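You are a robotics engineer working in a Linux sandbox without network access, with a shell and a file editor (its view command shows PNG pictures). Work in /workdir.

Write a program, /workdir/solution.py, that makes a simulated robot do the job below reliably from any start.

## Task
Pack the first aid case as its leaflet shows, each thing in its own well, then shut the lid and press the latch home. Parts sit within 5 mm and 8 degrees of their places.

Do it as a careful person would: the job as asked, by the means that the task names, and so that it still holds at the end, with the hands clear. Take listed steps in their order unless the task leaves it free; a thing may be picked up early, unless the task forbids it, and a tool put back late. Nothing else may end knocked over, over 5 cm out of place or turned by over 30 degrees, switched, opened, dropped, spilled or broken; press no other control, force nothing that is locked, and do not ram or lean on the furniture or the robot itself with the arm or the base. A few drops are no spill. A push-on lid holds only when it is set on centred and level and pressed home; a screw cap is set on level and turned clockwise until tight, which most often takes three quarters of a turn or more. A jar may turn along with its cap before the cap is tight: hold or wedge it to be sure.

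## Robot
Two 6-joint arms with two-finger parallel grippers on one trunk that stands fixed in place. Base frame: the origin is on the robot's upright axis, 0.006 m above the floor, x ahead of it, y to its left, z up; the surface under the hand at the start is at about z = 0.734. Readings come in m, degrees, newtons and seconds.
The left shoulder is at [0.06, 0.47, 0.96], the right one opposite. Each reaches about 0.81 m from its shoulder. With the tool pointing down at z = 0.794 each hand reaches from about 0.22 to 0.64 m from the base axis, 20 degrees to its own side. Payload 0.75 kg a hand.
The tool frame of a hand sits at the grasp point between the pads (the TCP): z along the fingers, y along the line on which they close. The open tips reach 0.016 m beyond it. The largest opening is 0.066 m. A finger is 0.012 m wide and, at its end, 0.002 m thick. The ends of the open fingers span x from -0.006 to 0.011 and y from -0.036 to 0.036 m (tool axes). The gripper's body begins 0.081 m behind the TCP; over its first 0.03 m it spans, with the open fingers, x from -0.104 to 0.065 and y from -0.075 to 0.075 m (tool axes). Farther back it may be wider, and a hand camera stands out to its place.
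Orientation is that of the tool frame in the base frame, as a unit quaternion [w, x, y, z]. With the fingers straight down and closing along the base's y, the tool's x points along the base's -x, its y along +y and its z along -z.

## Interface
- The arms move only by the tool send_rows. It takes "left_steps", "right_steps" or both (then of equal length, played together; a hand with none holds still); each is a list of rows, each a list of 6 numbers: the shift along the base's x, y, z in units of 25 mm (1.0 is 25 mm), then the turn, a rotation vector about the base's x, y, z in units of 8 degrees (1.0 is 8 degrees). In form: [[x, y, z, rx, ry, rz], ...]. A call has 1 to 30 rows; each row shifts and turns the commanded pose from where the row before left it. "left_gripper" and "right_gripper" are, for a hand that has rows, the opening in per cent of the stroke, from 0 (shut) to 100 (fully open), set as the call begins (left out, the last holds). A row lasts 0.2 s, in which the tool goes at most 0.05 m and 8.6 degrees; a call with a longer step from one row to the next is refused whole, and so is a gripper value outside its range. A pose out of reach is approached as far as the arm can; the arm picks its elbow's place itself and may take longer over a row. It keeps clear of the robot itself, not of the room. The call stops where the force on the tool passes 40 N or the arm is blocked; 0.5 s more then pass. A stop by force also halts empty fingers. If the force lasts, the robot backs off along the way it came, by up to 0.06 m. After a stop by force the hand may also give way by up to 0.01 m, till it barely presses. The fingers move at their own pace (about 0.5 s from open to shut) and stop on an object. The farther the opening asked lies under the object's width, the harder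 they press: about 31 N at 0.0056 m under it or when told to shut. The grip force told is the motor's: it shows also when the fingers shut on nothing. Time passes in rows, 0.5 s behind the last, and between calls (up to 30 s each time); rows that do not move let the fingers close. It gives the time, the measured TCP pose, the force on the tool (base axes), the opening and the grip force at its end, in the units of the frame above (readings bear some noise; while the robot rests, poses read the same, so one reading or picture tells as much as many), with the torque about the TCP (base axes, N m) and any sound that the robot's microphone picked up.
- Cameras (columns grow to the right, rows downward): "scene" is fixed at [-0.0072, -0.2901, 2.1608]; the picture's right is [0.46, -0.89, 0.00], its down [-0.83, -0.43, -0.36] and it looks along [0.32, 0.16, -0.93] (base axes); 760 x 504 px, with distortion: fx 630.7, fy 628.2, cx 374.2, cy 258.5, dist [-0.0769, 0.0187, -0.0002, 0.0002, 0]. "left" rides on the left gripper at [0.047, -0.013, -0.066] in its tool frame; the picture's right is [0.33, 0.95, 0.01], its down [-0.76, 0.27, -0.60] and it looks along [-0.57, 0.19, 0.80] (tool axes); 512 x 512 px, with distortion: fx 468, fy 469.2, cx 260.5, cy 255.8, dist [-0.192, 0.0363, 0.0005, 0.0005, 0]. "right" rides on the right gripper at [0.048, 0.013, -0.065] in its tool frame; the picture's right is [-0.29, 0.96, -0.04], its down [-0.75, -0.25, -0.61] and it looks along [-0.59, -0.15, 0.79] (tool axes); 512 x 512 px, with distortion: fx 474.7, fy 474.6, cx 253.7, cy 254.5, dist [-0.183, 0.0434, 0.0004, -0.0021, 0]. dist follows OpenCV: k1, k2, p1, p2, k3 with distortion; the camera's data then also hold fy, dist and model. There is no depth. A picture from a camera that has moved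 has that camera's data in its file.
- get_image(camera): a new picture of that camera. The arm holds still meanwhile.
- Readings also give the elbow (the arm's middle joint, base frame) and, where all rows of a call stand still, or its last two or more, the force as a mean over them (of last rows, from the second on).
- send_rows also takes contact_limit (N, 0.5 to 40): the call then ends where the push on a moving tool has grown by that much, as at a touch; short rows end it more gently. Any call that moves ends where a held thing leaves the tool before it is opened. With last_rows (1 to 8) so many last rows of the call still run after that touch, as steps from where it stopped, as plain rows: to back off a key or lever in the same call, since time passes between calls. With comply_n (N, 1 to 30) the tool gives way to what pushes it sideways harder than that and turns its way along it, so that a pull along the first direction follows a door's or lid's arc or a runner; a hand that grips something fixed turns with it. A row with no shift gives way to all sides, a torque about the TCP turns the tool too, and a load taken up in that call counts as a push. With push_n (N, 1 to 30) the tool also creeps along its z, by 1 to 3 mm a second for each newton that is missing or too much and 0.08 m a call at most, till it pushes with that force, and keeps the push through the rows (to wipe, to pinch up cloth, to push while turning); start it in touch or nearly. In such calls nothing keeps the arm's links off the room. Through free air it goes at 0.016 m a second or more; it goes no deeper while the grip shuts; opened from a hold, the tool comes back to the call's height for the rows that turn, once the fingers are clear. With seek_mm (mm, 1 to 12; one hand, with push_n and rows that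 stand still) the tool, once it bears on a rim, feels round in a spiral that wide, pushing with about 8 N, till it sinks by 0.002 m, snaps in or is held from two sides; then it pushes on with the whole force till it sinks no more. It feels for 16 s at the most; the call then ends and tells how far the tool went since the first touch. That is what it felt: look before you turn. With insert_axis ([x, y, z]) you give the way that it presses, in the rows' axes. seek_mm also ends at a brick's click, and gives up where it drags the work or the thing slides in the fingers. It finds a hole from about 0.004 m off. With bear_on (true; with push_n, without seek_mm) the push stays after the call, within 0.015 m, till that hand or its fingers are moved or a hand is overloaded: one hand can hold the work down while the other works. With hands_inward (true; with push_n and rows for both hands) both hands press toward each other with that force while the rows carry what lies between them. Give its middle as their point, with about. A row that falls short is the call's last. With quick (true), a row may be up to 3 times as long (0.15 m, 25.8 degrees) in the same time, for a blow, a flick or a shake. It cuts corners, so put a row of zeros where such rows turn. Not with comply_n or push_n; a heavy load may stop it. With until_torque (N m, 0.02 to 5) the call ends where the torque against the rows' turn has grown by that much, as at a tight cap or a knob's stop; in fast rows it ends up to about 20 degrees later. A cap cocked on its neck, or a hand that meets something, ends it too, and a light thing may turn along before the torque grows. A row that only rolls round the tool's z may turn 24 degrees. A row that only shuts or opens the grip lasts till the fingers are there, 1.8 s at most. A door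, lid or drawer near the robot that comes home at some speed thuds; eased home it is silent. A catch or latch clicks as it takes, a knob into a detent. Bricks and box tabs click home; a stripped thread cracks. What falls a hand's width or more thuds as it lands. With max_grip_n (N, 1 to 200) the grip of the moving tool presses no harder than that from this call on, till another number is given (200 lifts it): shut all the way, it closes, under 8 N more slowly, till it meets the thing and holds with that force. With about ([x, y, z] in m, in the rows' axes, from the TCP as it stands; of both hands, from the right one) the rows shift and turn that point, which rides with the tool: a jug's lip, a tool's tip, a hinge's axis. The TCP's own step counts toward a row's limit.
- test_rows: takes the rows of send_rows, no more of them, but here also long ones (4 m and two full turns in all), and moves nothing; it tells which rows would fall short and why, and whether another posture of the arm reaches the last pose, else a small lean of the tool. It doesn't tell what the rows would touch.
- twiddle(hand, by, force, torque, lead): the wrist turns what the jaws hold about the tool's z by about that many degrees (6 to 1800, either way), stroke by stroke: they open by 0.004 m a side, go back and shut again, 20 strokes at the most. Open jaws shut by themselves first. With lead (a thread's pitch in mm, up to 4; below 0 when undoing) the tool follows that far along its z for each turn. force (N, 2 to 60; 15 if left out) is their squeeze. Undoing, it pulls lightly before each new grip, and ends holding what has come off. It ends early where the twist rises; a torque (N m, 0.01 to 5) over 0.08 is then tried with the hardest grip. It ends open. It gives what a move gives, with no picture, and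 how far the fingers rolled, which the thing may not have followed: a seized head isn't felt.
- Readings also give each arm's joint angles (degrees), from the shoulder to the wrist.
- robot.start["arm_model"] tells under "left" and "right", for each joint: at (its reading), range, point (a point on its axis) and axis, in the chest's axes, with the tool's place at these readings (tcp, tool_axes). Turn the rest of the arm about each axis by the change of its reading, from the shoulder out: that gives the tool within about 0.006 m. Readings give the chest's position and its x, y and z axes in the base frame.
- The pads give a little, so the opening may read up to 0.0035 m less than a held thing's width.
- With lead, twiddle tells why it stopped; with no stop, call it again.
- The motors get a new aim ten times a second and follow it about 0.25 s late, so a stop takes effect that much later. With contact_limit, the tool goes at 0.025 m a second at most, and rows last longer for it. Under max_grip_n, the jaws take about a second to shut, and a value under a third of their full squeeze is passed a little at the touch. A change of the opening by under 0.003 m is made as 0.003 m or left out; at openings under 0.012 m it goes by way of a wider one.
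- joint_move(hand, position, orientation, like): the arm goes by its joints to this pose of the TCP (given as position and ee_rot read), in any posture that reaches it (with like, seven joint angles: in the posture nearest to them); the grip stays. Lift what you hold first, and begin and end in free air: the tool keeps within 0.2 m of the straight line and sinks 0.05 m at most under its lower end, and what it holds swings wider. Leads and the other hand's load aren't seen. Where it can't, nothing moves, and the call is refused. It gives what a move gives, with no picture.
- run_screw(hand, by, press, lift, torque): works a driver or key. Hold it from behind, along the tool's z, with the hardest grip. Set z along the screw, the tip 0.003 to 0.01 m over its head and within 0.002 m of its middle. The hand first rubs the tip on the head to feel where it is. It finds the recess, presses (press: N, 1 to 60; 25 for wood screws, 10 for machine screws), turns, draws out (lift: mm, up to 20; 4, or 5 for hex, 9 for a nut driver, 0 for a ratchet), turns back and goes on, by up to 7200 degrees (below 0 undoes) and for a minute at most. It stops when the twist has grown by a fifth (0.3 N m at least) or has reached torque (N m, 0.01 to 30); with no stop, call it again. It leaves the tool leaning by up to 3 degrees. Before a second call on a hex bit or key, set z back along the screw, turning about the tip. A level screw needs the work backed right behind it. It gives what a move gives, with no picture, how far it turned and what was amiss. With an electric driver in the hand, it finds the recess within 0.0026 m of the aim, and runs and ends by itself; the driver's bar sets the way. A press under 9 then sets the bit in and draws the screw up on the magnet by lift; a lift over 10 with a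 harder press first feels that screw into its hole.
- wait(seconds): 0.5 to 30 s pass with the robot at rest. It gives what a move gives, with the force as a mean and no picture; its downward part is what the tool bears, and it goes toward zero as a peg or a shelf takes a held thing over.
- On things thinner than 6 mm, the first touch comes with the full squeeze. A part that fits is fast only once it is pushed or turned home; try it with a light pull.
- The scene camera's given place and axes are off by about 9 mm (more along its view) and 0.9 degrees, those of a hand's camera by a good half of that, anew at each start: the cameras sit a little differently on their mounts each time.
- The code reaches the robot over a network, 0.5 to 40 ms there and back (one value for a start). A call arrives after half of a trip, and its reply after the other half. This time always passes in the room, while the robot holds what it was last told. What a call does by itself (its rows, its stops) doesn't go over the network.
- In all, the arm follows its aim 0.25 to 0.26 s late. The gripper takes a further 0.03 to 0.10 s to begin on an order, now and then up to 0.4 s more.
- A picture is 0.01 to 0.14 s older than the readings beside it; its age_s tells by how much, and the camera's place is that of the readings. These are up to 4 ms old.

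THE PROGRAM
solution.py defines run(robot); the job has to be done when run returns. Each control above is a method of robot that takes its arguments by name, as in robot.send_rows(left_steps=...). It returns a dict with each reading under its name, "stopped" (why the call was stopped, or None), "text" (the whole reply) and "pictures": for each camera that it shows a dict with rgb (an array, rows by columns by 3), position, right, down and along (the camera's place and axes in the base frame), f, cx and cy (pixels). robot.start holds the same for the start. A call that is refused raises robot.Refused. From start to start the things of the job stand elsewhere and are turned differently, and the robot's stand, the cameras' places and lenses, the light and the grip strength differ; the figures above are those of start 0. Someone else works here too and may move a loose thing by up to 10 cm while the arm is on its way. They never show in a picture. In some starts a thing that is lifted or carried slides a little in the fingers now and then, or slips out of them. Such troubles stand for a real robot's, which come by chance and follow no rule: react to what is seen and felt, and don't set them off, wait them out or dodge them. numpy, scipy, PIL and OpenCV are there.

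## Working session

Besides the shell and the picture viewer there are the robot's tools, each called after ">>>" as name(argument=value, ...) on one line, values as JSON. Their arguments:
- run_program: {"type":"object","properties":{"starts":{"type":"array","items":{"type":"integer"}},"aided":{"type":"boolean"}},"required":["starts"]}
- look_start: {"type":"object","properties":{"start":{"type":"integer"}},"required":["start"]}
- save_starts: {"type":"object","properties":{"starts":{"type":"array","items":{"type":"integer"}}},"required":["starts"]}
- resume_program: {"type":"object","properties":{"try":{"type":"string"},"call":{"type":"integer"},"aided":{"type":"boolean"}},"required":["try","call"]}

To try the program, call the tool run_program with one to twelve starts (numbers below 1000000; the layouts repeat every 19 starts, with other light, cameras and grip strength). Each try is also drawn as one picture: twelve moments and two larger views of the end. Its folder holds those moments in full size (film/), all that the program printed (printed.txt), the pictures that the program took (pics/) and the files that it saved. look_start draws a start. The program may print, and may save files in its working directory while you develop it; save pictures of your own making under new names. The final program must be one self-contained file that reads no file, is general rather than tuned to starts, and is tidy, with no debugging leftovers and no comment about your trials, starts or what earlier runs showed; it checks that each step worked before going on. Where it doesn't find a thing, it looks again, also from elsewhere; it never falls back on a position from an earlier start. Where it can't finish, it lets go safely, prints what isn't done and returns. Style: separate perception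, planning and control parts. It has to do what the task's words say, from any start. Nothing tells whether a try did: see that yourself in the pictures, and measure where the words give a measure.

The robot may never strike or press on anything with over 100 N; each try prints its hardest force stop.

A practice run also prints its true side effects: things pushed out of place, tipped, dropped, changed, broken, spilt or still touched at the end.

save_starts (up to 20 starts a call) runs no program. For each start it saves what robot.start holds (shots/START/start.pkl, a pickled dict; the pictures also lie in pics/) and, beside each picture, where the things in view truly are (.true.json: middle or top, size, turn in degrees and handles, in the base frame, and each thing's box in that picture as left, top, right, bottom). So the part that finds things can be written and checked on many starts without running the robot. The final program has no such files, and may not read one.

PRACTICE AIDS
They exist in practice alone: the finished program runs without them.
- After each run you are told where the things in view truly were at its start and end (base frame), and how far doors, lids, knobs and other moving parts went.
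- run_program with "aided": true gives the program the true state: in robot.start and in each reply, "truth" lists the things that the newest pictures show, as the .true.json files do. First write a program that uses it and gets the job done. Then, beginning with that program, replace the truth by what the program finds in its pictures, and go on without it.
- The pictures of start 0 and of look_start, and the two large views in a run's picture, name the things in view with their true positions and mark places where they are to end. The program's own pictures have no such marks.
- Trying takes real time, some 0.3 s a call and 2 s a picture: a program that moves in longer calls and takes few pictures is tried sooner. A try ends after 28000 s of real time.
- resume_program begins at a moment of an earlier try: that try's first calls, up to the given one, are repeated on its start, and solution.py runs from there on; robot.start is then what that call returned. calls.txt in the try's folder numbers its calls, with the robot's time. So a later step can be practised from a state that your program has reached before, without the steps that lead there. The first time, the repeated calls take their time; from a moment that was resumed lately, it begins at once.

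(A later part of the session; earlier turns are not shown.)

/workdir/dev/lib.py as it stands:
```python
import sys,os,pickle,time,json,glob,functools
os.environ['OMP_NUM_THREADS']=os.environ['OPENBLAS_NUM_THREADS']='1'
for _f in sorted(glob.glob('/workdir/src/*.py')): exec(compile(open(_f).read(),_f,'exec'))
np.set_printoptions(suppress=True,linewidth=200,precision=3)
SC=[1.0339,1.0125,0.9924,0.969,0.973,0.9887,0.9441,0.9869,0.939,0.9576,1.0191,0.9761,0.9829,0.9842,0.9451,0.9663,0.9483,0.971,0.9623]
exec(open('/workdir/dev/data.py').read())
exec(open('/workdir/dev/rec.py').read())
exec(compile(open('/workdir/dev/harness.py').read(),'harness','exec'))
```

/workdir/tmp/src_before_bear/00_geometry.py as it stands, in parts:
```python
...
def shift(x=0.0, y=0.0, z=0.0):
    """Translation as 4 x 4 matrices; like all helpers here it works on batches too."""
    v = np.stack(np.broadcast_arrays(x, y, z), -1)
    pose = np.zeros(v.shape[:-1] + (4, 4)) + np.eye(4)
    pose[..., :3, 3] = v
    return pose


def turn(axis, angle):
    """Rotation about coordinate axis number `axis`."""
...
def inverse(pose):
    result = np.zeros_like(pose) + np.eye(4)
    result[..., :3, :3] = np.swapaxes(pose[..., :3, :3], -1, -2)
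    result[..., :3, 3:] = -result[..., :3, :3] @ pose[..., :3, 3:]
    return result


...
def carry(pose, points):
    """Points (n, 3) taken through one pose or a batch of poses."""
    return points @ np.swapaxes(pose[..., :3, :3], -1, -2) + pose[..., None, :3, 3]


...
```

>>> run_program(starts=[1016,1024,1015,1012,1011,1017])

```text
start 1016: the program ran to its end; ended at 1663 s after 670 calls; force stops 0; side effects: none; picture: runs/048_start1016/film.png
truly, at the start (base frame, m): first aid case middle [0.383, -0.036, 0.788], turned -84.0 degrees; white dressing carton middle [0.445, -0.48, 0.76], turned -93.0 degrees; purple lozenge carton middle [0.532, 0.147, 0.766], turned -60.0 degrees; yellow plaster carton middle [0.45, 0.154, 0.779], turned 7.0 degrees; small saline bottle middle [0.357, 0.341, 0.799], turned 20.0 degrees; small antiseptic bottle middle [0.309, 0.277, 0.799], turned -44.0 degrees; red balm pot middle [0.6, -0.239, 0.764], turned -158.0 degrees; long crepe bandage middle [0.54, 0.38, 0.756]; long crepe bandage middle [0.447, 0.335, 0.756]; long crepe bandage middle [0.646, 0.238, 0.756]; lift out tray middle [0.383, -0.276, 0.756], turned -82.0 degrees; short crepe bandage middle [0.624, -0.053, 0.754]; plaster tape reel middle [0.359, 0.166, 0.755], turned 178.0 degrees; plaster tape reel middle [0.567, -0.475, 0.755], turned 95.0 degrees; green latch middle [0.531, -0.02, 1.0], turned to 70.0 degrees (shut 0.0, open 80.0); case lid middle [0.518, -0.021, 0.905], turned to 110.0 degrees (shut 0.0, open 110.0)
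truly, at the end (base frame, m): first aid case middle [0.336, -0.016, 0.788], turned -81.0 degrees; yellow plaster carton middle [0.342, -0.071, 0.785], turned 99.0 degrees; small saline bottle middle [0.384, -0.108, 0.804], turned 110.0 degrees; small antiseptic bottle middle [0.311, -0.119, 0.804], turned 142.0 degrees; long crepe bandage middle [0.335, -0.032, 0.794]; long crepe bandage middle [0.384, -0.025, 0.794]; long crepe bandage middle [0.287, -0.038, 0.794]; lift out tray middle [0.322, 0.05, 0.818], turned -81.0 degrees; short crepe bandage middle [0.331, 0.015, 0.82]; plaster tape reel middle [0.355, 0.072, 0.821], turned 15.0 degrees; plaster tape reel middle [0.284, 0.063, 0.821], turned -156.0 degrees
truly, parts that move: green latch turns from 0 (shut) to 80 (open) degrees: 70 at the start, 0 to 70 on the way, -0 at the end; case lid turns from 0 (shut) to 110 (open) degrees: 110 at the start, -0 to 110 on the way, -0 at the end; green case handle turns from 0 (shut) to 90 (open) degrees: 0 at the start, 0 to 0.1 on the way, -0 at the end
144:the short crepe bandage sits badly in the fingers@['carry_out', 'place'] | DONE 670 313

start 1024: the program ran to its end; ended at 1596 s after 702 calls; force stops 0; side effects: none; picture: runs/048_start1024/film.png
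truly, at the start (base frame, m): first aid case middle [0.594, -0.108, 0.782], turned 79.0 degrees; white dressing carton middle [0.414, -0.571, 0.753], turned -86.0 degrees; purple lozenge carton middle [0.383, 0.096, 0.759], turned -96.0 degrees; yellow plaster carton middle [0.596, 0.107, 0.773], turned 174.0 degrees; small saline bottle middle [0.428, 0.307, 0.792], turned 21.0 degrees; small antiseptic bottle middle [0.441, 0.247, 0.792], turned -160.0 degrees; red balm pot middle [0.305, -0.231, 0.757], turned 71.0 degrees; long crepe bandage middle [0.519, 0.361, 0.749]; long crepe bandage middle [0.461, 0.147, 0.749]; long crepe bandage middle [0.641, 0.299, 0.749]; lift out tray middle [0.344, -0.391, 0.749], turned -144.0 degrees; short crepe bandage middle [0.326, -0.067, 0.747]; plaster tape reel middle [0.427, -0.272, 0.748], turned -171.0 degrees; plaster tape reel middle [0.36, 0.37, 0.748], turned -74.0 degrees; green latch middle [0.446, -0.079, 0.996], turned to 70.0 degrees (shut 0.0, open 80.0); case lid middle [0.459, -0.081, 0.899], turned to 110.0 degrees (shut 0.0, open 110.0)
truly, at the end (base frame, m): first aid case middle [0.396, 0.031, 0.782], turned 66.0 degrees; white dressing carton middle [0.362, -0.051, 0.758], turned -114.0 degrees; purple lozenge carton middle [0.356, 0.008, 0.765], turned -114.0 degrees; yellow plaster carton middle [0.421, 0.08, 0.778], turned 66.0 degrees; small saline bottle middle [0.404, 0.138, 0.798], turned 145.0 degrees; small antiseptic bottle middle [0.475, 0.106, 0.798], turned -133.0 degrees; long crepe bandage middle [0.451, 0.024, 0.788]; long crepe bandage middle [0.405, 0.044, 0.788]; long crepe bandage middle [0.36, 0.065, 0.788]; lift out tray middle [0.372, -0.032, 0.811], turned 66.0 degrees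; short crepe bandage middle [0.387, 0.005, 0.813]; plaster tape reel middle [0.331, -0.035, 0.815], turned 94.0 degrees; plaster tape reel middle [0.398, -0.065, 0.815], turned 31.0 degrees
truly, parts that move: green latch turns from 0 (shut) to 80 (open) degrees: 70 at the start, -0 to 70 on the way, -0 at the end; case lid turns from 0 (shut) to 110 (open) degrees: 110 at the start, -0 to 110 on the way, -0 at the end; green case handle turns from 0 (shut) to 90 (open) degrees: 0 at the start, 0 to 0.1 on the way, -0 at the end
DONE 702 266

start 1015: the program ran to its end; ended at 1445 s after 600 calls; force stops 0; side effects: none; picture: runs/048_start1015/film.png
truly, at the start (base frame, m): first aid case middle [0.524, 0.003, 0.788], turned -30.0 degrees; white dressing carton middle [0.44, -0.376, 0.759], turned -61.0 degrees; purple lozenge carton middle [0.565, -0.389, 0.766], turned 99.0 degrees; yellow plaster carton middle [0.342, 0.222, 0.779], turned -1.0 degrees; small saline bottle middle [0.574, 0.33, 0.798], turned -157.0 degrees; small antiseptic bottle middle [0.419, 0.555, 0.798], turned 23.0 degrees; red balm pot middle [0.67, 0.206, 0.764], turned -114.0 degrees; long crepe bandage middle [0.478, 0.252, 0.756]; long crepe bandage middle [0.276, 0.437, 0.756]; long crepe bandage middle [0.401, 0.339, 0.756]; lift out tray middle [0.411, -0.217, 0.756], turned -62.0 degrees; short crepe bandage middle [0.54, -0.272, 0.754]; plaster tape reel middle [0.309, -0.148, 0.755], turned 52.0 degrees; plaster tape reel middle [0.573, 0.231, 0.755], turned 13.0 degrees; green latch middle [0.597, 0.129, 0.995], turned to 70.0 degrees (shut 0.0, open 80.0); case lid middle [0.59, 0.117, 0.901], turned to 110.0 degrees (shut 0.0, open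 110.0)
truly, at the end (base frame, m): first aid case middle [0.446, 0.003, 0.788], turned -19.0 degrees; white dressing carton middle [0.365, 0.028, 0.764], turned 161.0 degrees; yellow plaster carton middle [0.496, -0.017, 0.784], turned 161.0 degrees; small saline bottle middle [0.55, 0.004, 0.803], turned -77.0 degrees; small antiseptic bottle middle [0.526, -0.066, 0.803], turned 61.0 degrees; red balm pot middle [0.402, -0.019, 0.769], turned -142.0 degrees; long crepe bandage middle [0.445, -0.051, 0.793]; long crepe bandage middle [0.459, -0.004, 0.793]; long crepe bandage middle [0.476, 0.041, 0.793]; lift out tray middle [0.383, 0.021, 0.816], turned -20.0 degrees; short crepe bandage middle [0.416, 0.006, 0.818]; plaster tape reel middle [0.355, -0.006, 0.82], turned -25.0 degrees
truly, parts that move: green latch turns from 0 (shut) to 80 (open) degrees: 70 at the start, -0 to 70 on the way, -0 at the end; case lid turns from 0 (shut) to 110 (open) degrees: 110 at the start, -0 to 110 on the way, -0 at the end; green case handle turns from 0 (shut) to 90 (open) degrees: 0 at the start, 0 to 0.1 on the way, -0 at the end
DONE 600 239

start 1012: the program ran to its end; ended at 1635 s after 685 calls; force stops 0; side effects: none; picture: runs/048_start1012/film.png
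truly, at the start (base frame, m): first aid case middle [0.523, -0.054, 0.791], turned -49.0 degrees; white dressing carton middle [0.396, -0.459, 0.762], turned -29.0 degrees; purple lozenge carton middle [0.321, -0.151, 0.768], turned 38.0 degrees; yellow plaster carton middle [0.448, 0.415, 0.782], turned -80.0 degrees; small saline bottle middle [0.485, 0.227, 0.802], turned -166.0 degrees; small antiseptic bottle middle [0.322, -0.02, 0.802], turned -94.0 degrees; red balm pot middle [0.54, -0.362, 0.766], turned -119.0 degrees; long crepe bandage middle [0.572, 0.285, 0.758]; long crepe bandage middle [0.32, 0.139, 0.758]; long crepe bandage middle [0.444, 0.16, 0.758]; lift out tray middle [0.376, -0.291, 0.758], turned -99.0 degrees; short crepe bandage middle [0.345, 0.285, 0.756]; plaster tape reel middle [0.534, -0.284, 0.757], turned 63.0 degrees; plaster tape reel middle [0.515, -0.56, 0.757], turned -106.0 degrees; green latch middle [0.639, 0.047, 1.009], turned to 70.0 degrees (shut 0.0, open 80.0); case lid middle [0.628, 0.038, 0.911], turned to 110.0 degrees (shut 0.0, open 110.0)
truly, at the end (base frame, m): first aid case middle [0.444, -0.039, 0.791], turned -61.0 degrees; white dressing carton middle [0.397, 0.04, 0.767], turned -61.0 degrees; yellow plaster carton middle [0.469, -0.089, 0.787], turned 119.0 degrees; small saline bottle middle [0.526, -0.112, 0.807], turned 93.0 degrees; small antiseptic bottle middle [0.456, -0.15, 0.807], turned -2.0 degrees; long crepe bandage middle [0.405, -0.079, 0.797]; long crepe bandage middle [0.45, -0.055, 0.798]; long crepe bandage middle [0.494, -0.031, 0.797]; lift out tray middle [0.409, 0.021, 0.821], turned -61.0 degrees; short crepe bandage middle [0.427, -0.011, 0.823]; plaster tape reel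 middle [0.367, 0.021, 0.825], turned 9.0 degrees; plaster tape reel middle [0.433, 0.056, 0.825], turned 33.0 degrees
truly, parts that move: green latch turns from 0 (shut) to 80 (open) degrees: 70 at the start, -0 to 70 on the way, -0 at the end; case lid turns from 0 (shut) to 110 (open) degrees: 110 at the start, -0 to 110 on the way, -0 at the end; green case handle turns from 0 (shut) to 90 (open) degrees: 0 at the start, 0 to 0.1 on the way, -0 at the end
133:the white dressing carton is not where it should b@['pick', 'seize'] | 435:the small saline bottle sits badly in the fingers@['carry_out', 'place'] | DONE 685 261

start 1011: the program ran to its end; ended at 1563 s after 660 calls; force stops 0; side effects: none; picture: runs/048_start1011/film.png
truly, at the start (base frame, m): first aid case middle [0.541, 0.026, 0.791], turned 31.0 degrees; white dressing carton middle [0.384, -0.484, 0.762], turned -38.0 degrees; purple lozenge carton middle [0.574, -0.18, 0.769], turned 24.0 degrees; yellow plaster carton middle [0.701, 0.265, 0.782], turned 159.0 degrees; small saline bottle middle [0.324, -0.093, 0.802], turned -4.0 degrees; small antiseptic bottle middle [0.362, 0.365, 0.802], turned -36.0 degrees; red balm pot middle [0.351, 0.011, 0.766], turned -167.0 degrees; long crepe bandage middle [0.436, 0.247, 0.759]; long crepe bandage middle [0.558, 0.361, 0.759]; long crepe bandage middle [0.299, 0.143, 0.759]; lift out tray middle [0.365, -0.288, 0.758], turned -2.0 degrees; short crepe bandage middle [0.552, -0.308, 0.757]; plaster tape reel middle [0.507, -0.503, 0.758], turned -165.0 degrees; plaster tape reel middle [0.481, 0.398, 0.758], turned 123.0 degrees; green latch middle [0.463, 0.156, 1.006], turned to 70.0 degrees (shut 0.0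, open 80.0); case lid middle [0.47, 0.144, 0.91], turned to 110.0 degrees (shut 0.0, open 110.0)
truly, at the end (base frame, m): first aid case middle [0.391, 0.036, 0.791], turned 5.0 degrees; white dressing carton middle [0.302, 0.025, 0.767], turned -174.0 degrees; purple lozenge carton middle [0.352, 0.06, 0.774], turned 4.0 degrees; yellow plaster carton middle [0.447, 0.037, 0.788], turned -175.0 degrees; small saline bottle middle [0.487, 0.08, 0.807], turned 54.0 degrees; small antiseptic bottle middle [0.495, 0.006, 0.807], turned 88.0 degrees; long crepe bandage middle [0.412, -0.015, 0.798]; long crepe bandage middle [0.404, 0.084, 0.798]; long crepe bandage middle [0.408, 0.034, 0.797]; lift out tray middle [0.323, 0.026, 0.821], turned 5.0 degrees; short crepe bandage middle [0.36, 0.027, 0.823]; plaster tape reel middle [0.308, -0.012, 0.825], turned 81.0 degrees; plaster tape reel middle [0.302, 0.06, 0.825], turned 153.0 degrees
truly, parts that move: green latch turns from 0 (shut) to 80 (open) degrees: 70 at the start, -0 to 70 on the way, -0 at the end; case lid turns from 0 (shut) to 110 (open) degrees: 110 at the start, -0 to 110 on the way, -0 at the end; green case handle turns from 0 (shut) to 90 (open) degrees: 0 at the start, 0 to 0.1 on the way, -0 at the end
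165:stopped in row 5 (right hand): the held thing left@['follow', '_send'] | 166:the white dressing carton is not where it should b@['inspect_load'] | 275:the grip on the yellow plaster carton failed@['pick', 'seize'] | DONE 660 345

start 1017: the program ran to its end; ended at 1616 s after 652 calls; force stops 0; side effects: none; picture: runs/048_start1017/film.png
truly, at the start (base frame, m): first aid case middle [0.57, -0.008, 0.794], turned -4.0 degrees; white dressing carton middle [0.316, -0.415, 0.763], turned -154.0 degrees; purple lozenge carton middle [0.36, -0.043, 0.77], turned -106.0 degrees; yellow plaster carton middle [0.579, -0.38, 0.784], turned -174.0 degrees; small saline bottle middle [0.685, 0.293, 0.805], turned -113.0 degrees; small antiseptic bottle middle [0.642, 0.186, 0.805], turned -125.0 degrees; red balm pot middle [0.489, 0.398, 0.768], turned 105.0 degrees; long crepe bandage middle [0.475, 0.244, 0.759]; long crepe bandage middle [0.323, 0.316, 0.759]; long crepe bandage middle [0.634, 0.36, 0.759]; lift out tray middle [0.386, -0.228, 0.759], turned -77.0 degrees; short crepe bandage middle [0.342, 0.056, 0.758]; plaster tape reel middle [0.486, -0.353, 0.759], turned 70.0 degrees; plaster tape reel middle [0.416, -0.434, 0.759], turned 151.0 degrees; green latch middle [0.581, 0.151, 1.018], turned to 70.0 degrees (shut 0.0, open 80.0); case lid middle [0.58, 0.136, 0.917], turned to 110.0 degrees (shut 0.0, open 110.0)
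truly, at the end (base frame, m): first aid case middle [0.418, 0.026, 0.794], turned -6.0 degrees; yellow plaster carton middle [0.476, 0.018, 0.79], turned 174.0 degrees; small saline bottle middle [0.528, 0.051, 0.81], turned -56.0 degrees; small antiseptic bottle middle [0.518, -0.029, 0.81], turned -93.0 degrees; long crepe bandage middle [0.43, -0.031, 0.8]; long crepe bandage middle [0.441, 0.073, 0.8]; long crepe bandage middle [0.434, 0.021, 0.8]; lift out tray middle [0.347, 0.03, 0.825], turned -6.0 degrees; short crepe bandage middle [0.387, 0.026, 0.827]; plaster tape reel middle [0.33, 0.071, 0.828], turned -119.0 degrees; plaster tape reel middle [0.324, -0.006, 0.828], turned 78.0 degrees
truly, parts that move: green latch turns from 0 (shut) to 80 (open) degrees: 70 at the start, -0 to 70 on the way, -0 at the end; case lid turns from 0 (shut) to 110 (open) degrees: 110 at the start, -0 to 110 on the way, -0 at the end; green case handle turns from 0 (shut) to 90 (open) degrees: 0 at the start, 0 to 0.2 on the way, -0 at the end
DONE 652 238
```

```bash
cd /workdir && ls runs/048_start1024 runs/048_start1024/film | head -40; ls tmp | grep -i leaf | head; sed -n 1,400p src/20_things.py | grep -n "Seat(" | cut -c1-200
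```

```text
runs/048_start1024:
calls.txt
ck
film
film.png
log.txt
pics
printed.txt
rec.pkl
solution.py

runs/048_start1024/film:
00_0s.png
01_48s.png
02_91s.png
03_149s.png
04_248s.png
05_374s.png
06_525s.png
07_751s.png
08_1032s.png
09_1209s.png
10_1413s.png
11_1596s.png
leaf.png
leafH.pkl
220:    [Seat(WHITE_CARTON, CASE, (-91.8, 0, FLOOR), 14.7, (4, 8, 12), (0, 8, 17, 26, 35)),
221:     Seat(PURPLE_CARTON, CASE, (-36.6, 32.6, FLOOR), 14.7, (4, 8), (0, 8, 17, 26)),
222:     Seat(POT, CASE, (-36.6, -34.6, FLOOR), 14.7, (4, 8), (0, 8, 17, 26))],
223:    [Seat(YELLOW_CARTON, CASE, (57.3, 0, FLOOR), 33.6, (3,), (2, 10, 18))],
224:    [Seat(LONG_BANDAGE, CASE, (16.75, y, FLOOR), 43.7, (), (5, 13, 24), rest=1, play=(2.2, 2.2, 1, 3, 3, 2))
226:    [Seat(SALINE, CASE, (103.75, 39.5, FLOOR), 38.7, (), (1, 10)),
227:     Seat(ANTISEPTIC, CASE, (103.75, -39.5, FLOOR), 38.7, (), (1, 10))],
228:    [Seat(TRAY, CASE, (-69.2, 0, LEDGE), RIM - LEDGE, play=(1, 1, 0.7, 0.6, 0.6, 0.7), sidestep=-2, proof=0.58)],
229:    [Seat(SHORT_BANDAGE, TRAY, (39.3, 0, 3), 24.6, (6,), (9, 12, 15, 18, 22, 26), fall=0.35, facing=np.pi / 2,
231:     *(Seat(REEL, TRAY, (-19.7, y, 3), 18.1, (), (1, 6, 12)) for y in (37.6, -37.6))],
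```

View /workdir/runs/048_start1024/film.png

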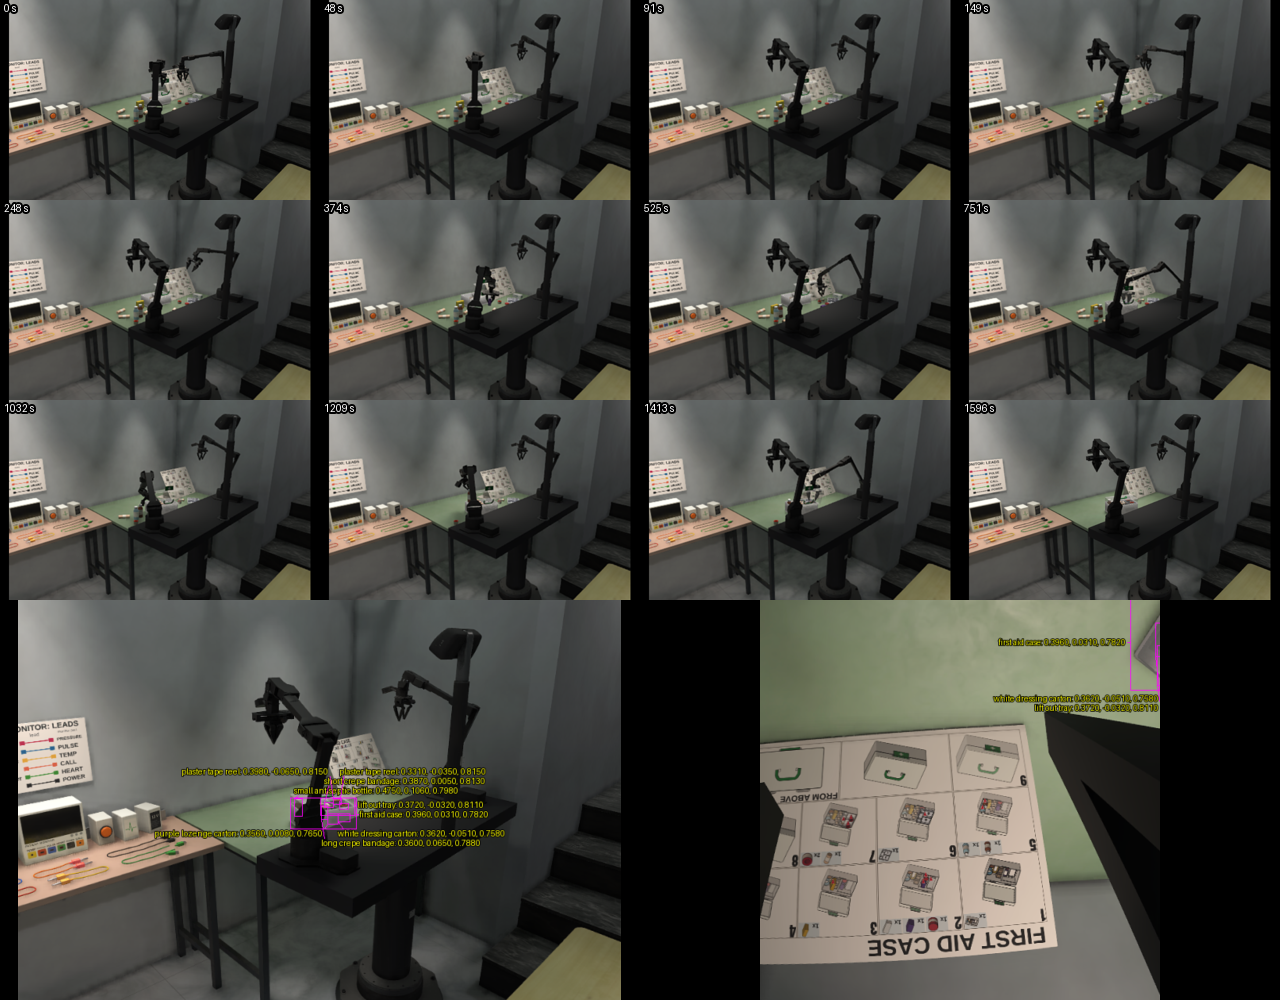

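View /workdir/tmp/leaf.png

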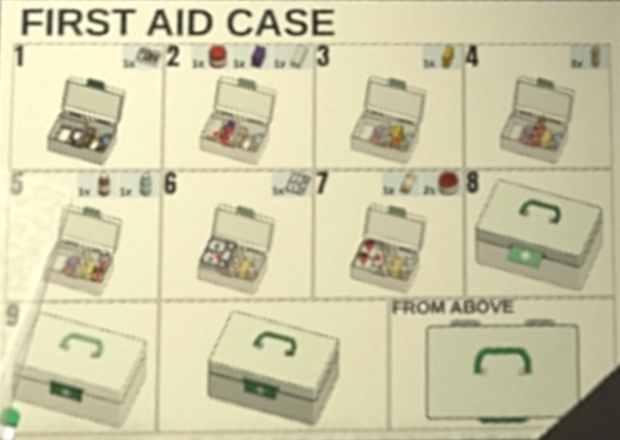

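```bash
cd /workdir && sed -n 150,259p src/20_things.py; ls *.md notes* dev 2>/dev/null | tr '\n' ' '
```

```text
    return Kind("first aid case", shape.finish(), [shift(z=2.5 * MM)], squeeze=200.0, cant=0.7,
                grasps=Grasps.around(shape, contacts, np.arange(-60, 61, 10)))


def latch():
    shape = Shape(1.5).box((-38, 38), (-5.8, -3.2), (-34, 3.1), GREEN)
    shape.faces((-38, 38), (-3.2, 3), (-3, 3), GREEN)
    for a, b in ((11.6, 4.2), (4.2, 11.6)):
        shape.faces((-a, a), (-6, -5.8), (-13.2 - b, -13.2 + b), WHITE)
    arm = np.array([(0, 0, 11.6), (4.2, 0, 11.6), (4.2, 0, 4.2), (11.6, 0, 4.2), (11.6, 0, 0)])
    for mirror, k in itertools.product(itertools.product((-1, 1), (1,), (-1, 1)), range(4)):
        shape.line(*arm[k:k + 2] * mirror + (0, -6, -13.2))
    return Kind("latch", shape.finish())


FLOOR, LEDGE, RIM = 4.0, 61.6, 93.05
HINGE, LATCH_PIVOT = shift(0, 83.6 * MM, 95.5 * MM), shift(0, -169.3 * MM, 10.8 * MM)
LID = Shape().box((-133, 133), (-165, -2.5), (-2.5, 41), WHITE).block((-56, 56), (-92, -35), (41, 56)).finish()
LATCH_FACE = np.array([0, -5.8, -27]) * MM  # where the latch is pressed
CASE_BULK = Shape().box((-133, 133), (-88, 88), (-2, RIM), WHITE).finish()
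CASE, LATCH, TRAY, POT, REEL = case(), latch(), tray(), pot(), reel()
WHITE_CARTON = carton("white dressing carton", (45.4, 108.5, 35.5), WHITE)
PURPLE_CARTON = carton("purple lozenge carton", (29.6, 51.3, 49.3), PURPLE)
YELLOW_CARTON = carton("yellow plaster carton", (29.6, 73.9, 76.9), YELLOW)
SALINE, ANTISEPTIC = bottle("small saline bottle", (150, 190, 225)), bottle("small antiseptic bottle", BROWN)
LONG_BANDAGE = bandage("long crepe bandage", 14.9, 49.3, [(39, 0.4), (32, 0.1), (22, 0.0)], (0, 4), release=2 * MM)
SHORT_BANDAGE = bandage("short crepe bandage", 13.9, 29.6, [(0, 0.0), (10, 12.0), (20, 16.0)], (3,), facets=180,
                        release=-5 * MM, dented=Shape(2.0).lathe(roll_profile(9.8, 13.9, 29.6)).post(0, 0, 13.9, (-29.6, 29.6)).finish())


@dataclass(eq=False)
class Seat:
    """Where a thing belongs in its holder, and the ways in which it may be let go there."""
    kind: Kind
    holder: Kind
    foot: tuple  # the middle of its underside
    depth: float  # how far its well or peg guides it
    leans: tuple = ()  # degrees that it may still lean when let go
    gaps: tuple = (0,)  # how far above the bottom it may be let go
    fall: float = 0.1  # the cost of each mm of that
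    rest: int = 0
    facing: float = 0.0
    play: tuple = (1, 1, 0.7, 1, 1, 2)  # mm and degrees
    sidestep: float = 0.0  # mm along the holder's x, once past its rim, to clear a lower wall
    proof: float = 0.27  # the share of its edges that must show there

    @property
    def pose(self):
        return shift(*np.array(self.foot) * MM) @ turn(2, self.facing) @ self.kind.rests[self.rest]

    def takes(self, pose, ideal):
        """Whether a thing at this pose can only be in the seat."""
        miss = (pose - ideal)[:3, 3] / MM
        return (np.hypot(*miss[:2]) < 2 + 2.5 * self.play[0] and abs(miss[2]) < 2.5 + 0.15 * self.depth
                and twist(self.kind, pose, ideal) < (2 + 2.3 * max(self.play[3:])) * DEG)

    def releases(self):
        """Poses in the holder and their costs."""
        tips = [(0, 0)] + list(itertools.product(self.leans, np.arange(0, 360, 45 if self.kind.round else 90)))
        foot, rows = shift(*np.array(self.foot) * MM), []
        for (lean, towards), gap in itertools.product(tips, self.gaps):
            tip = turn(2, towards * DEG) @ turn(1, lean * DEG) @ turn(2, -towards * DEG)
            pose = foot @ tip @ inverse(foot) @ self.pose
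            sunk = [carry(p, self.kind.shape.edges[:, :3])[:, 2].min() for p in (self.pose, pose)]
            rows.append((shift(z=gap * MM + sunk[0] - sunk[1]) @ pose, 0.2 * lean + self.fall * (gap - self.gaps[0])))
        return (np.array(column) for column in zip(*rows))


# The leaflet's steps in their order; within a step the order is free.
STEPS = (
    [Seat(WHITE_CARTON, CASE, (-91.8, 0, FLOOR), 14.7, (4, 8, 12), (0, 8, 17, 26, 35)),
     Seat(PURPLE_CARTON, CASE, (-36.6, 32.6, FLOOR), 14.7, (4, 8), (0, 8, 17, 26)),
     Seat(POT, CASE, (-36.6, -34.6, FLOOR), 14.7, (4, 8), (0, 8, 17, 26))],
    [Seat(YELLOW_CARTON, CASE, (57.3, 0, FLOOR), 33.6, (3,), (2, 10, 18))],
    [Seat(LONG_BANDAGE, CASE, (16.75, y, FLOOR), 43.7, (), (5, 13, 24), rest=1, play=(2.2, 2.2, 1, 3, 3, 2))
     for y in (51.35, 0, -51.35)],
    [Seat(SALINE, CASE, (103.75, 39.5, FLOOR), 38.7, (), (1, 10)),
     Seat(ANTISEPTIC, CASE, (103.75, -39.5, FLOOR), 38.7, (), (1, 10))],
    [Seat(TRAY, CASE, (-69.2, 0, LEDGE), RIM - LEDGE, play=(1, 1, 0.7, 0.6, 0.6, 0.7), sidestep=-2, proof=0.58)],
    [Seat(SHORT_BANDAGE, TRAY, (39.3, 0, 3), 24.6, (6,), (9, 12, 15, 18, 22, 26), fall=0.35, facing=np.pi / 2,
          play=(3, 3, 1, 1, 1, 4)),
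     *(Seat(REEL, TRAY, (-19.7, y, 3), 18.1, (), (1, 6, 12)) for y in (37.6, -37.6))],
)
TRAY_SEAT = STEPS[4][0]
SEATS = [seat for step in STEPS for seat in step]
DESK = np.array([0.35, 0.6])  # half the table's top


def lid_pose(angle):
    return HINGE @ turn(0, -np.asarray(angle))


def latch_pose(lid, angle):
    return lid_pose(lid) @ LATCH_PIVOT @ turn(0, -np.asarray(angle))


def cover_angles(pose):
    """How far lid and latch stand open, from the latch's pose in the case."""
    lid = wrap(heading(LATCH_PIVOT[1:3, 3]) - heading((pose - HINGE)[1:3, 3]))
    return lid, wrap(-heading(pose[1:3, 1]) - lid)


def leaflet_shape(width):
    """The leaflet's board; it leans back from its lower edge, which lies along y."""
    return Shape(8.0).box((0, 0.75 * width / MM), (-width / 2 / MM, width / 2 / MM), (-4, 0), PAPER).finish()


LEAFLET_LEAN = turn(1, -62 * DEG)


NOTES.md  dev: __pycache__ armfit.py ba.py base0.py crop.py data.py exp_common.py harness.py kin0.py lg.sh lib.py mock.py odd.py rec.py show.py stub.sh stubs.sh sub.py t_case.py t_close.py t_cls.py t_covers.py t_find.py t_holds.py t_hue.py t_lower.py t_mock.py t_plan.py t_servo.py t_state.py t_true.py t_tumble.py t_wit.py t_wit2.py tr.py 
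```

```bash
cd /workdir && cat runs/048_start1024/printed.txt | cut -c1-200; ls runs/048_start1024/pics | tail -3; cat > dev/endcheck.py <<'E'
exec(open('/workdir/dev/lib.py').read())
# lines: start; name x y z [yaw] in mm; ...
N=dict(w=WHITE_CARTON,p=PURPLE_CARTON,o=POT,y=YELLOW_CARTON,l=LONG_BANDAGE,s=SALINE,a=ANTISEPTIC,t=TRAY,h=SHORT_BANDAGE,r=REEL)
for line in sys.stdin:
    s,c,*rest=line.split(';'); sc=SC[int(s)%19]; x,y,z,yaw=map(float,c.split())
    H=shift(x*MM,y*MM,z*MM)@turn(2,yaw*DEG)@shift(0,-2*MM*sc,-45.3*MM*sc); out=s
    for r in rest:
        k,*v=r.split(); v=np.array(v,float); p=carry(inverse(H),v[None,:3]*MM)[0]
        e=min(((p-sc*carry((TRAY_SEAT.pose if seat.holder is TRAY else np.eye(4))@seat.pose,seat.kind.shape.middle[None])[0])/MM for seat in SEATS if seat.kind is N[k]),key=np.linalg.norm)
        out+=f' {k}{np.linalg.norm(e):.1f}'+(f'/{(v[3]-yaw+90)%180-90:.0f}' if len(v)>3 else '')+(f'{e.round()}' if np.linalg.norm(e)>3.3 else '')
    print(out)
E
python3 dev/endcheck.py <<'E'
1016;336 -16 788 -81;y 342 -71 785 99;s 384 -108 804;a 311 -119 804;l 335 -32 794;l 384 -25 794;l 287 -38 794;t 322 50 818 -81;h 331 15 820;r 355 72 821;r 284 63 821
1024;396 31 782 66;w 362 -51 758 -114;p 356 8 765 -114;y 421 80 778 66;s 404 138 798;a 475 106 798;l 451 24 788;l 405 44 788;l 360 65 788;t 372 -32 811 66;h 387 5 813;r 331 -35 815;r 398 -65 815
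1015;446 3 788 -19;w 365 28 764 161;y 496 -17 784 161;s 550 4 803;a 526 -66 803;o 402 -19 769;l 445 -51 793;l 459 -4 793;l 476 41 793;t 383 21 816 -20;h 416 6 818;r 355 -6 820
1012;444 -39 791 -61;w 397 40 767 -61;y 469 -89 787 119;s 526 -112 807;a 456 -150 807;l 405 -79 797;l 450 -55 798;l 494 -31 797;t 409 21 821 -61;h 427 -11 823;r 367 21 825;r 433 56 825
1011;391 36 791 5;w 302 25 767 -174;p 352 60 774 4;y 447 37 788 -175;s 487 80 807;a 495 6 807;l 412 -15 798;l 404 84 798;l 408 34 797;t 323 26 821 5;h 360 27 823;r 308 -12 825;r 302 60 825
1017;418 26 794 -6;y 476 18 790 174;s 528 51 810;a 518 -29 810;l 430 -31 800;l 441 73 800;l 434 21 800;t 347 30 825 -6;h 387 26 827;r 330 71 828;r 324 -6 828
E
grep -h "DONE short.*seat" runs/04[3458]*/log.txt | cut -c1-100 | sed -E 's/.*seat c[0-9]+//' | tr '\n' ';'
```

```text
DONE 702 266
736_right.png
757_right.json
757_right.png
1016 y0.9/0 s3.1 a2.0 l2.3 l2.1 l2.7 t2.3/0 h3.6[-3.  2.  1.] r2.6 r2.3
1024 w1.3/0 p3.2/0 y1.7/0 s1.0 a1.7 l2.2 l2.2 l2.1 t1.8/0 h1.7 r2.5 r2.8
1015 w2.5/0 y1.5/0 s1.6 a1.6 o1.2 l3.0 l2.8 l2.6 t1.7/-1 h5.2[-1. -5. -0.] r1.7
1012 w1.6/0 y1.5/0 s1.8 a2.7 l2.1 l1.1 l2.3 t1.1/0 h3.3 r2.8 r2.2
1011 w1.7/1 p2.8/-1 y2.0/0 s2.1 a1.8 l1.1 l1.8 l2.4 t2.6/0 h5.1[-3. -4.  1.] r3.1 r3.7[-0. -3.  2.]
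1017 y1.1/0 s2.8 a2.7 l2.5 l2.6 l2.6 t1.5/0 h1.3 r1.9 r1.6
 [169.4 236.9 -66.1 / 9.8] TRUE short 165,239,-65/12! Setback('the grip o; [181.0 250.6 -50.4 / 15.5] TRUE short 165,239,-65/12! Setback('stopped i; [327.5 -94.1 -65.6 / 74.7] TRUE short 327,-91,-66/76! Setback('the grip ; [327.3 -94.1 -65.9 / 74.5] TRUE short 327,-91,-66/76! Setback('the grip ; [5.2 -0.9 2.2 / 1.9] TRUE short 1,-1,0/3 ''; [-266.2 94.0 -66.2 / 47.4] TRUE short -267,94,-66/48! Setback('stopped i; [-5.5 1.2 -1.0 / 2.8] TRUE short -1,1,-0/2 ''; [600.1 115.7 -66.9 / 17.0] TRUE short 600,113,-66/19! Setback('stopped i; [5.6 1.9 0.8 / 2.9] TRUE short 1,1,-0/3 ''; [-1.6 3.8 0.4 / 2.6] TRUE short 2,4,1/4! ''; [7.6 373.1 -62.0 / 13.7] TRUE short 9,372,-64/15! Setback('stopped in ro; [5.6 372.5 -62.0 / 13.5] TRUE short 8,372,-64/14! Setback('the short cre; [4.1 -1.1 -0.1 / 0.3] TRUE short 3,-2,0/0 ''; [2.3 1.5 -1.7 / 4.3] TRUE short 2,1,-0/5 ''; [-5.6 3.8 18.6 / 0.3] TRUE short -2,2,26/7! Setback("something is in the; [-0.4 0.3 38.8 / 4.7] TRUE short -1,2,32/4! Setback("something is in the; [1.9 0.8 0.5 / 1.6] TRUE short 1,0,0/2 ''; [0.7 -3.0 -0.3 / 0.4] TRUE short 1,-3,-0/1 ''; [1.8 2.4 -0.5 / 4.3] TRUE short 2,3,-0/2 ''; [-0.0 0.0 0.0 / 0.0] TRUE short -6,3,11/4! ''; [3.7 0.2 0.2 / 3.5] TRUE short 3,0,-0/1 ''; [-1.7 0.2 -0.1 / 0.9] TRUE short -1,-0,0/1 ''; [-3.6 -1.4 -0.5 / 0.8] TRUE short -4,-1,0/3 ''; [-0.5 1.9 -1.2 / 4.3] TRUE short 0,2,-0/4 ''; [0.9 -0.2 0.5 / 1.7] TRUE short -0,-1,1/2 ''; [-3.2 1.0 -0.6 / 2.4] TRUE short -3,1,0/1 ''; [-1.9 -2.1 -0.4 / 1.8] ''; [-2.1 0.6 -0.5 / 3.4] ''; [-0.3 -3.5 -0.3 / 1.7] ''; [-1.7 3.6 -0.5 / 6.8] ''; [-0.9 0.6 0.2 / 1.8] ''; [2.5 1.6 -1.0 / 1.5] '';
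```

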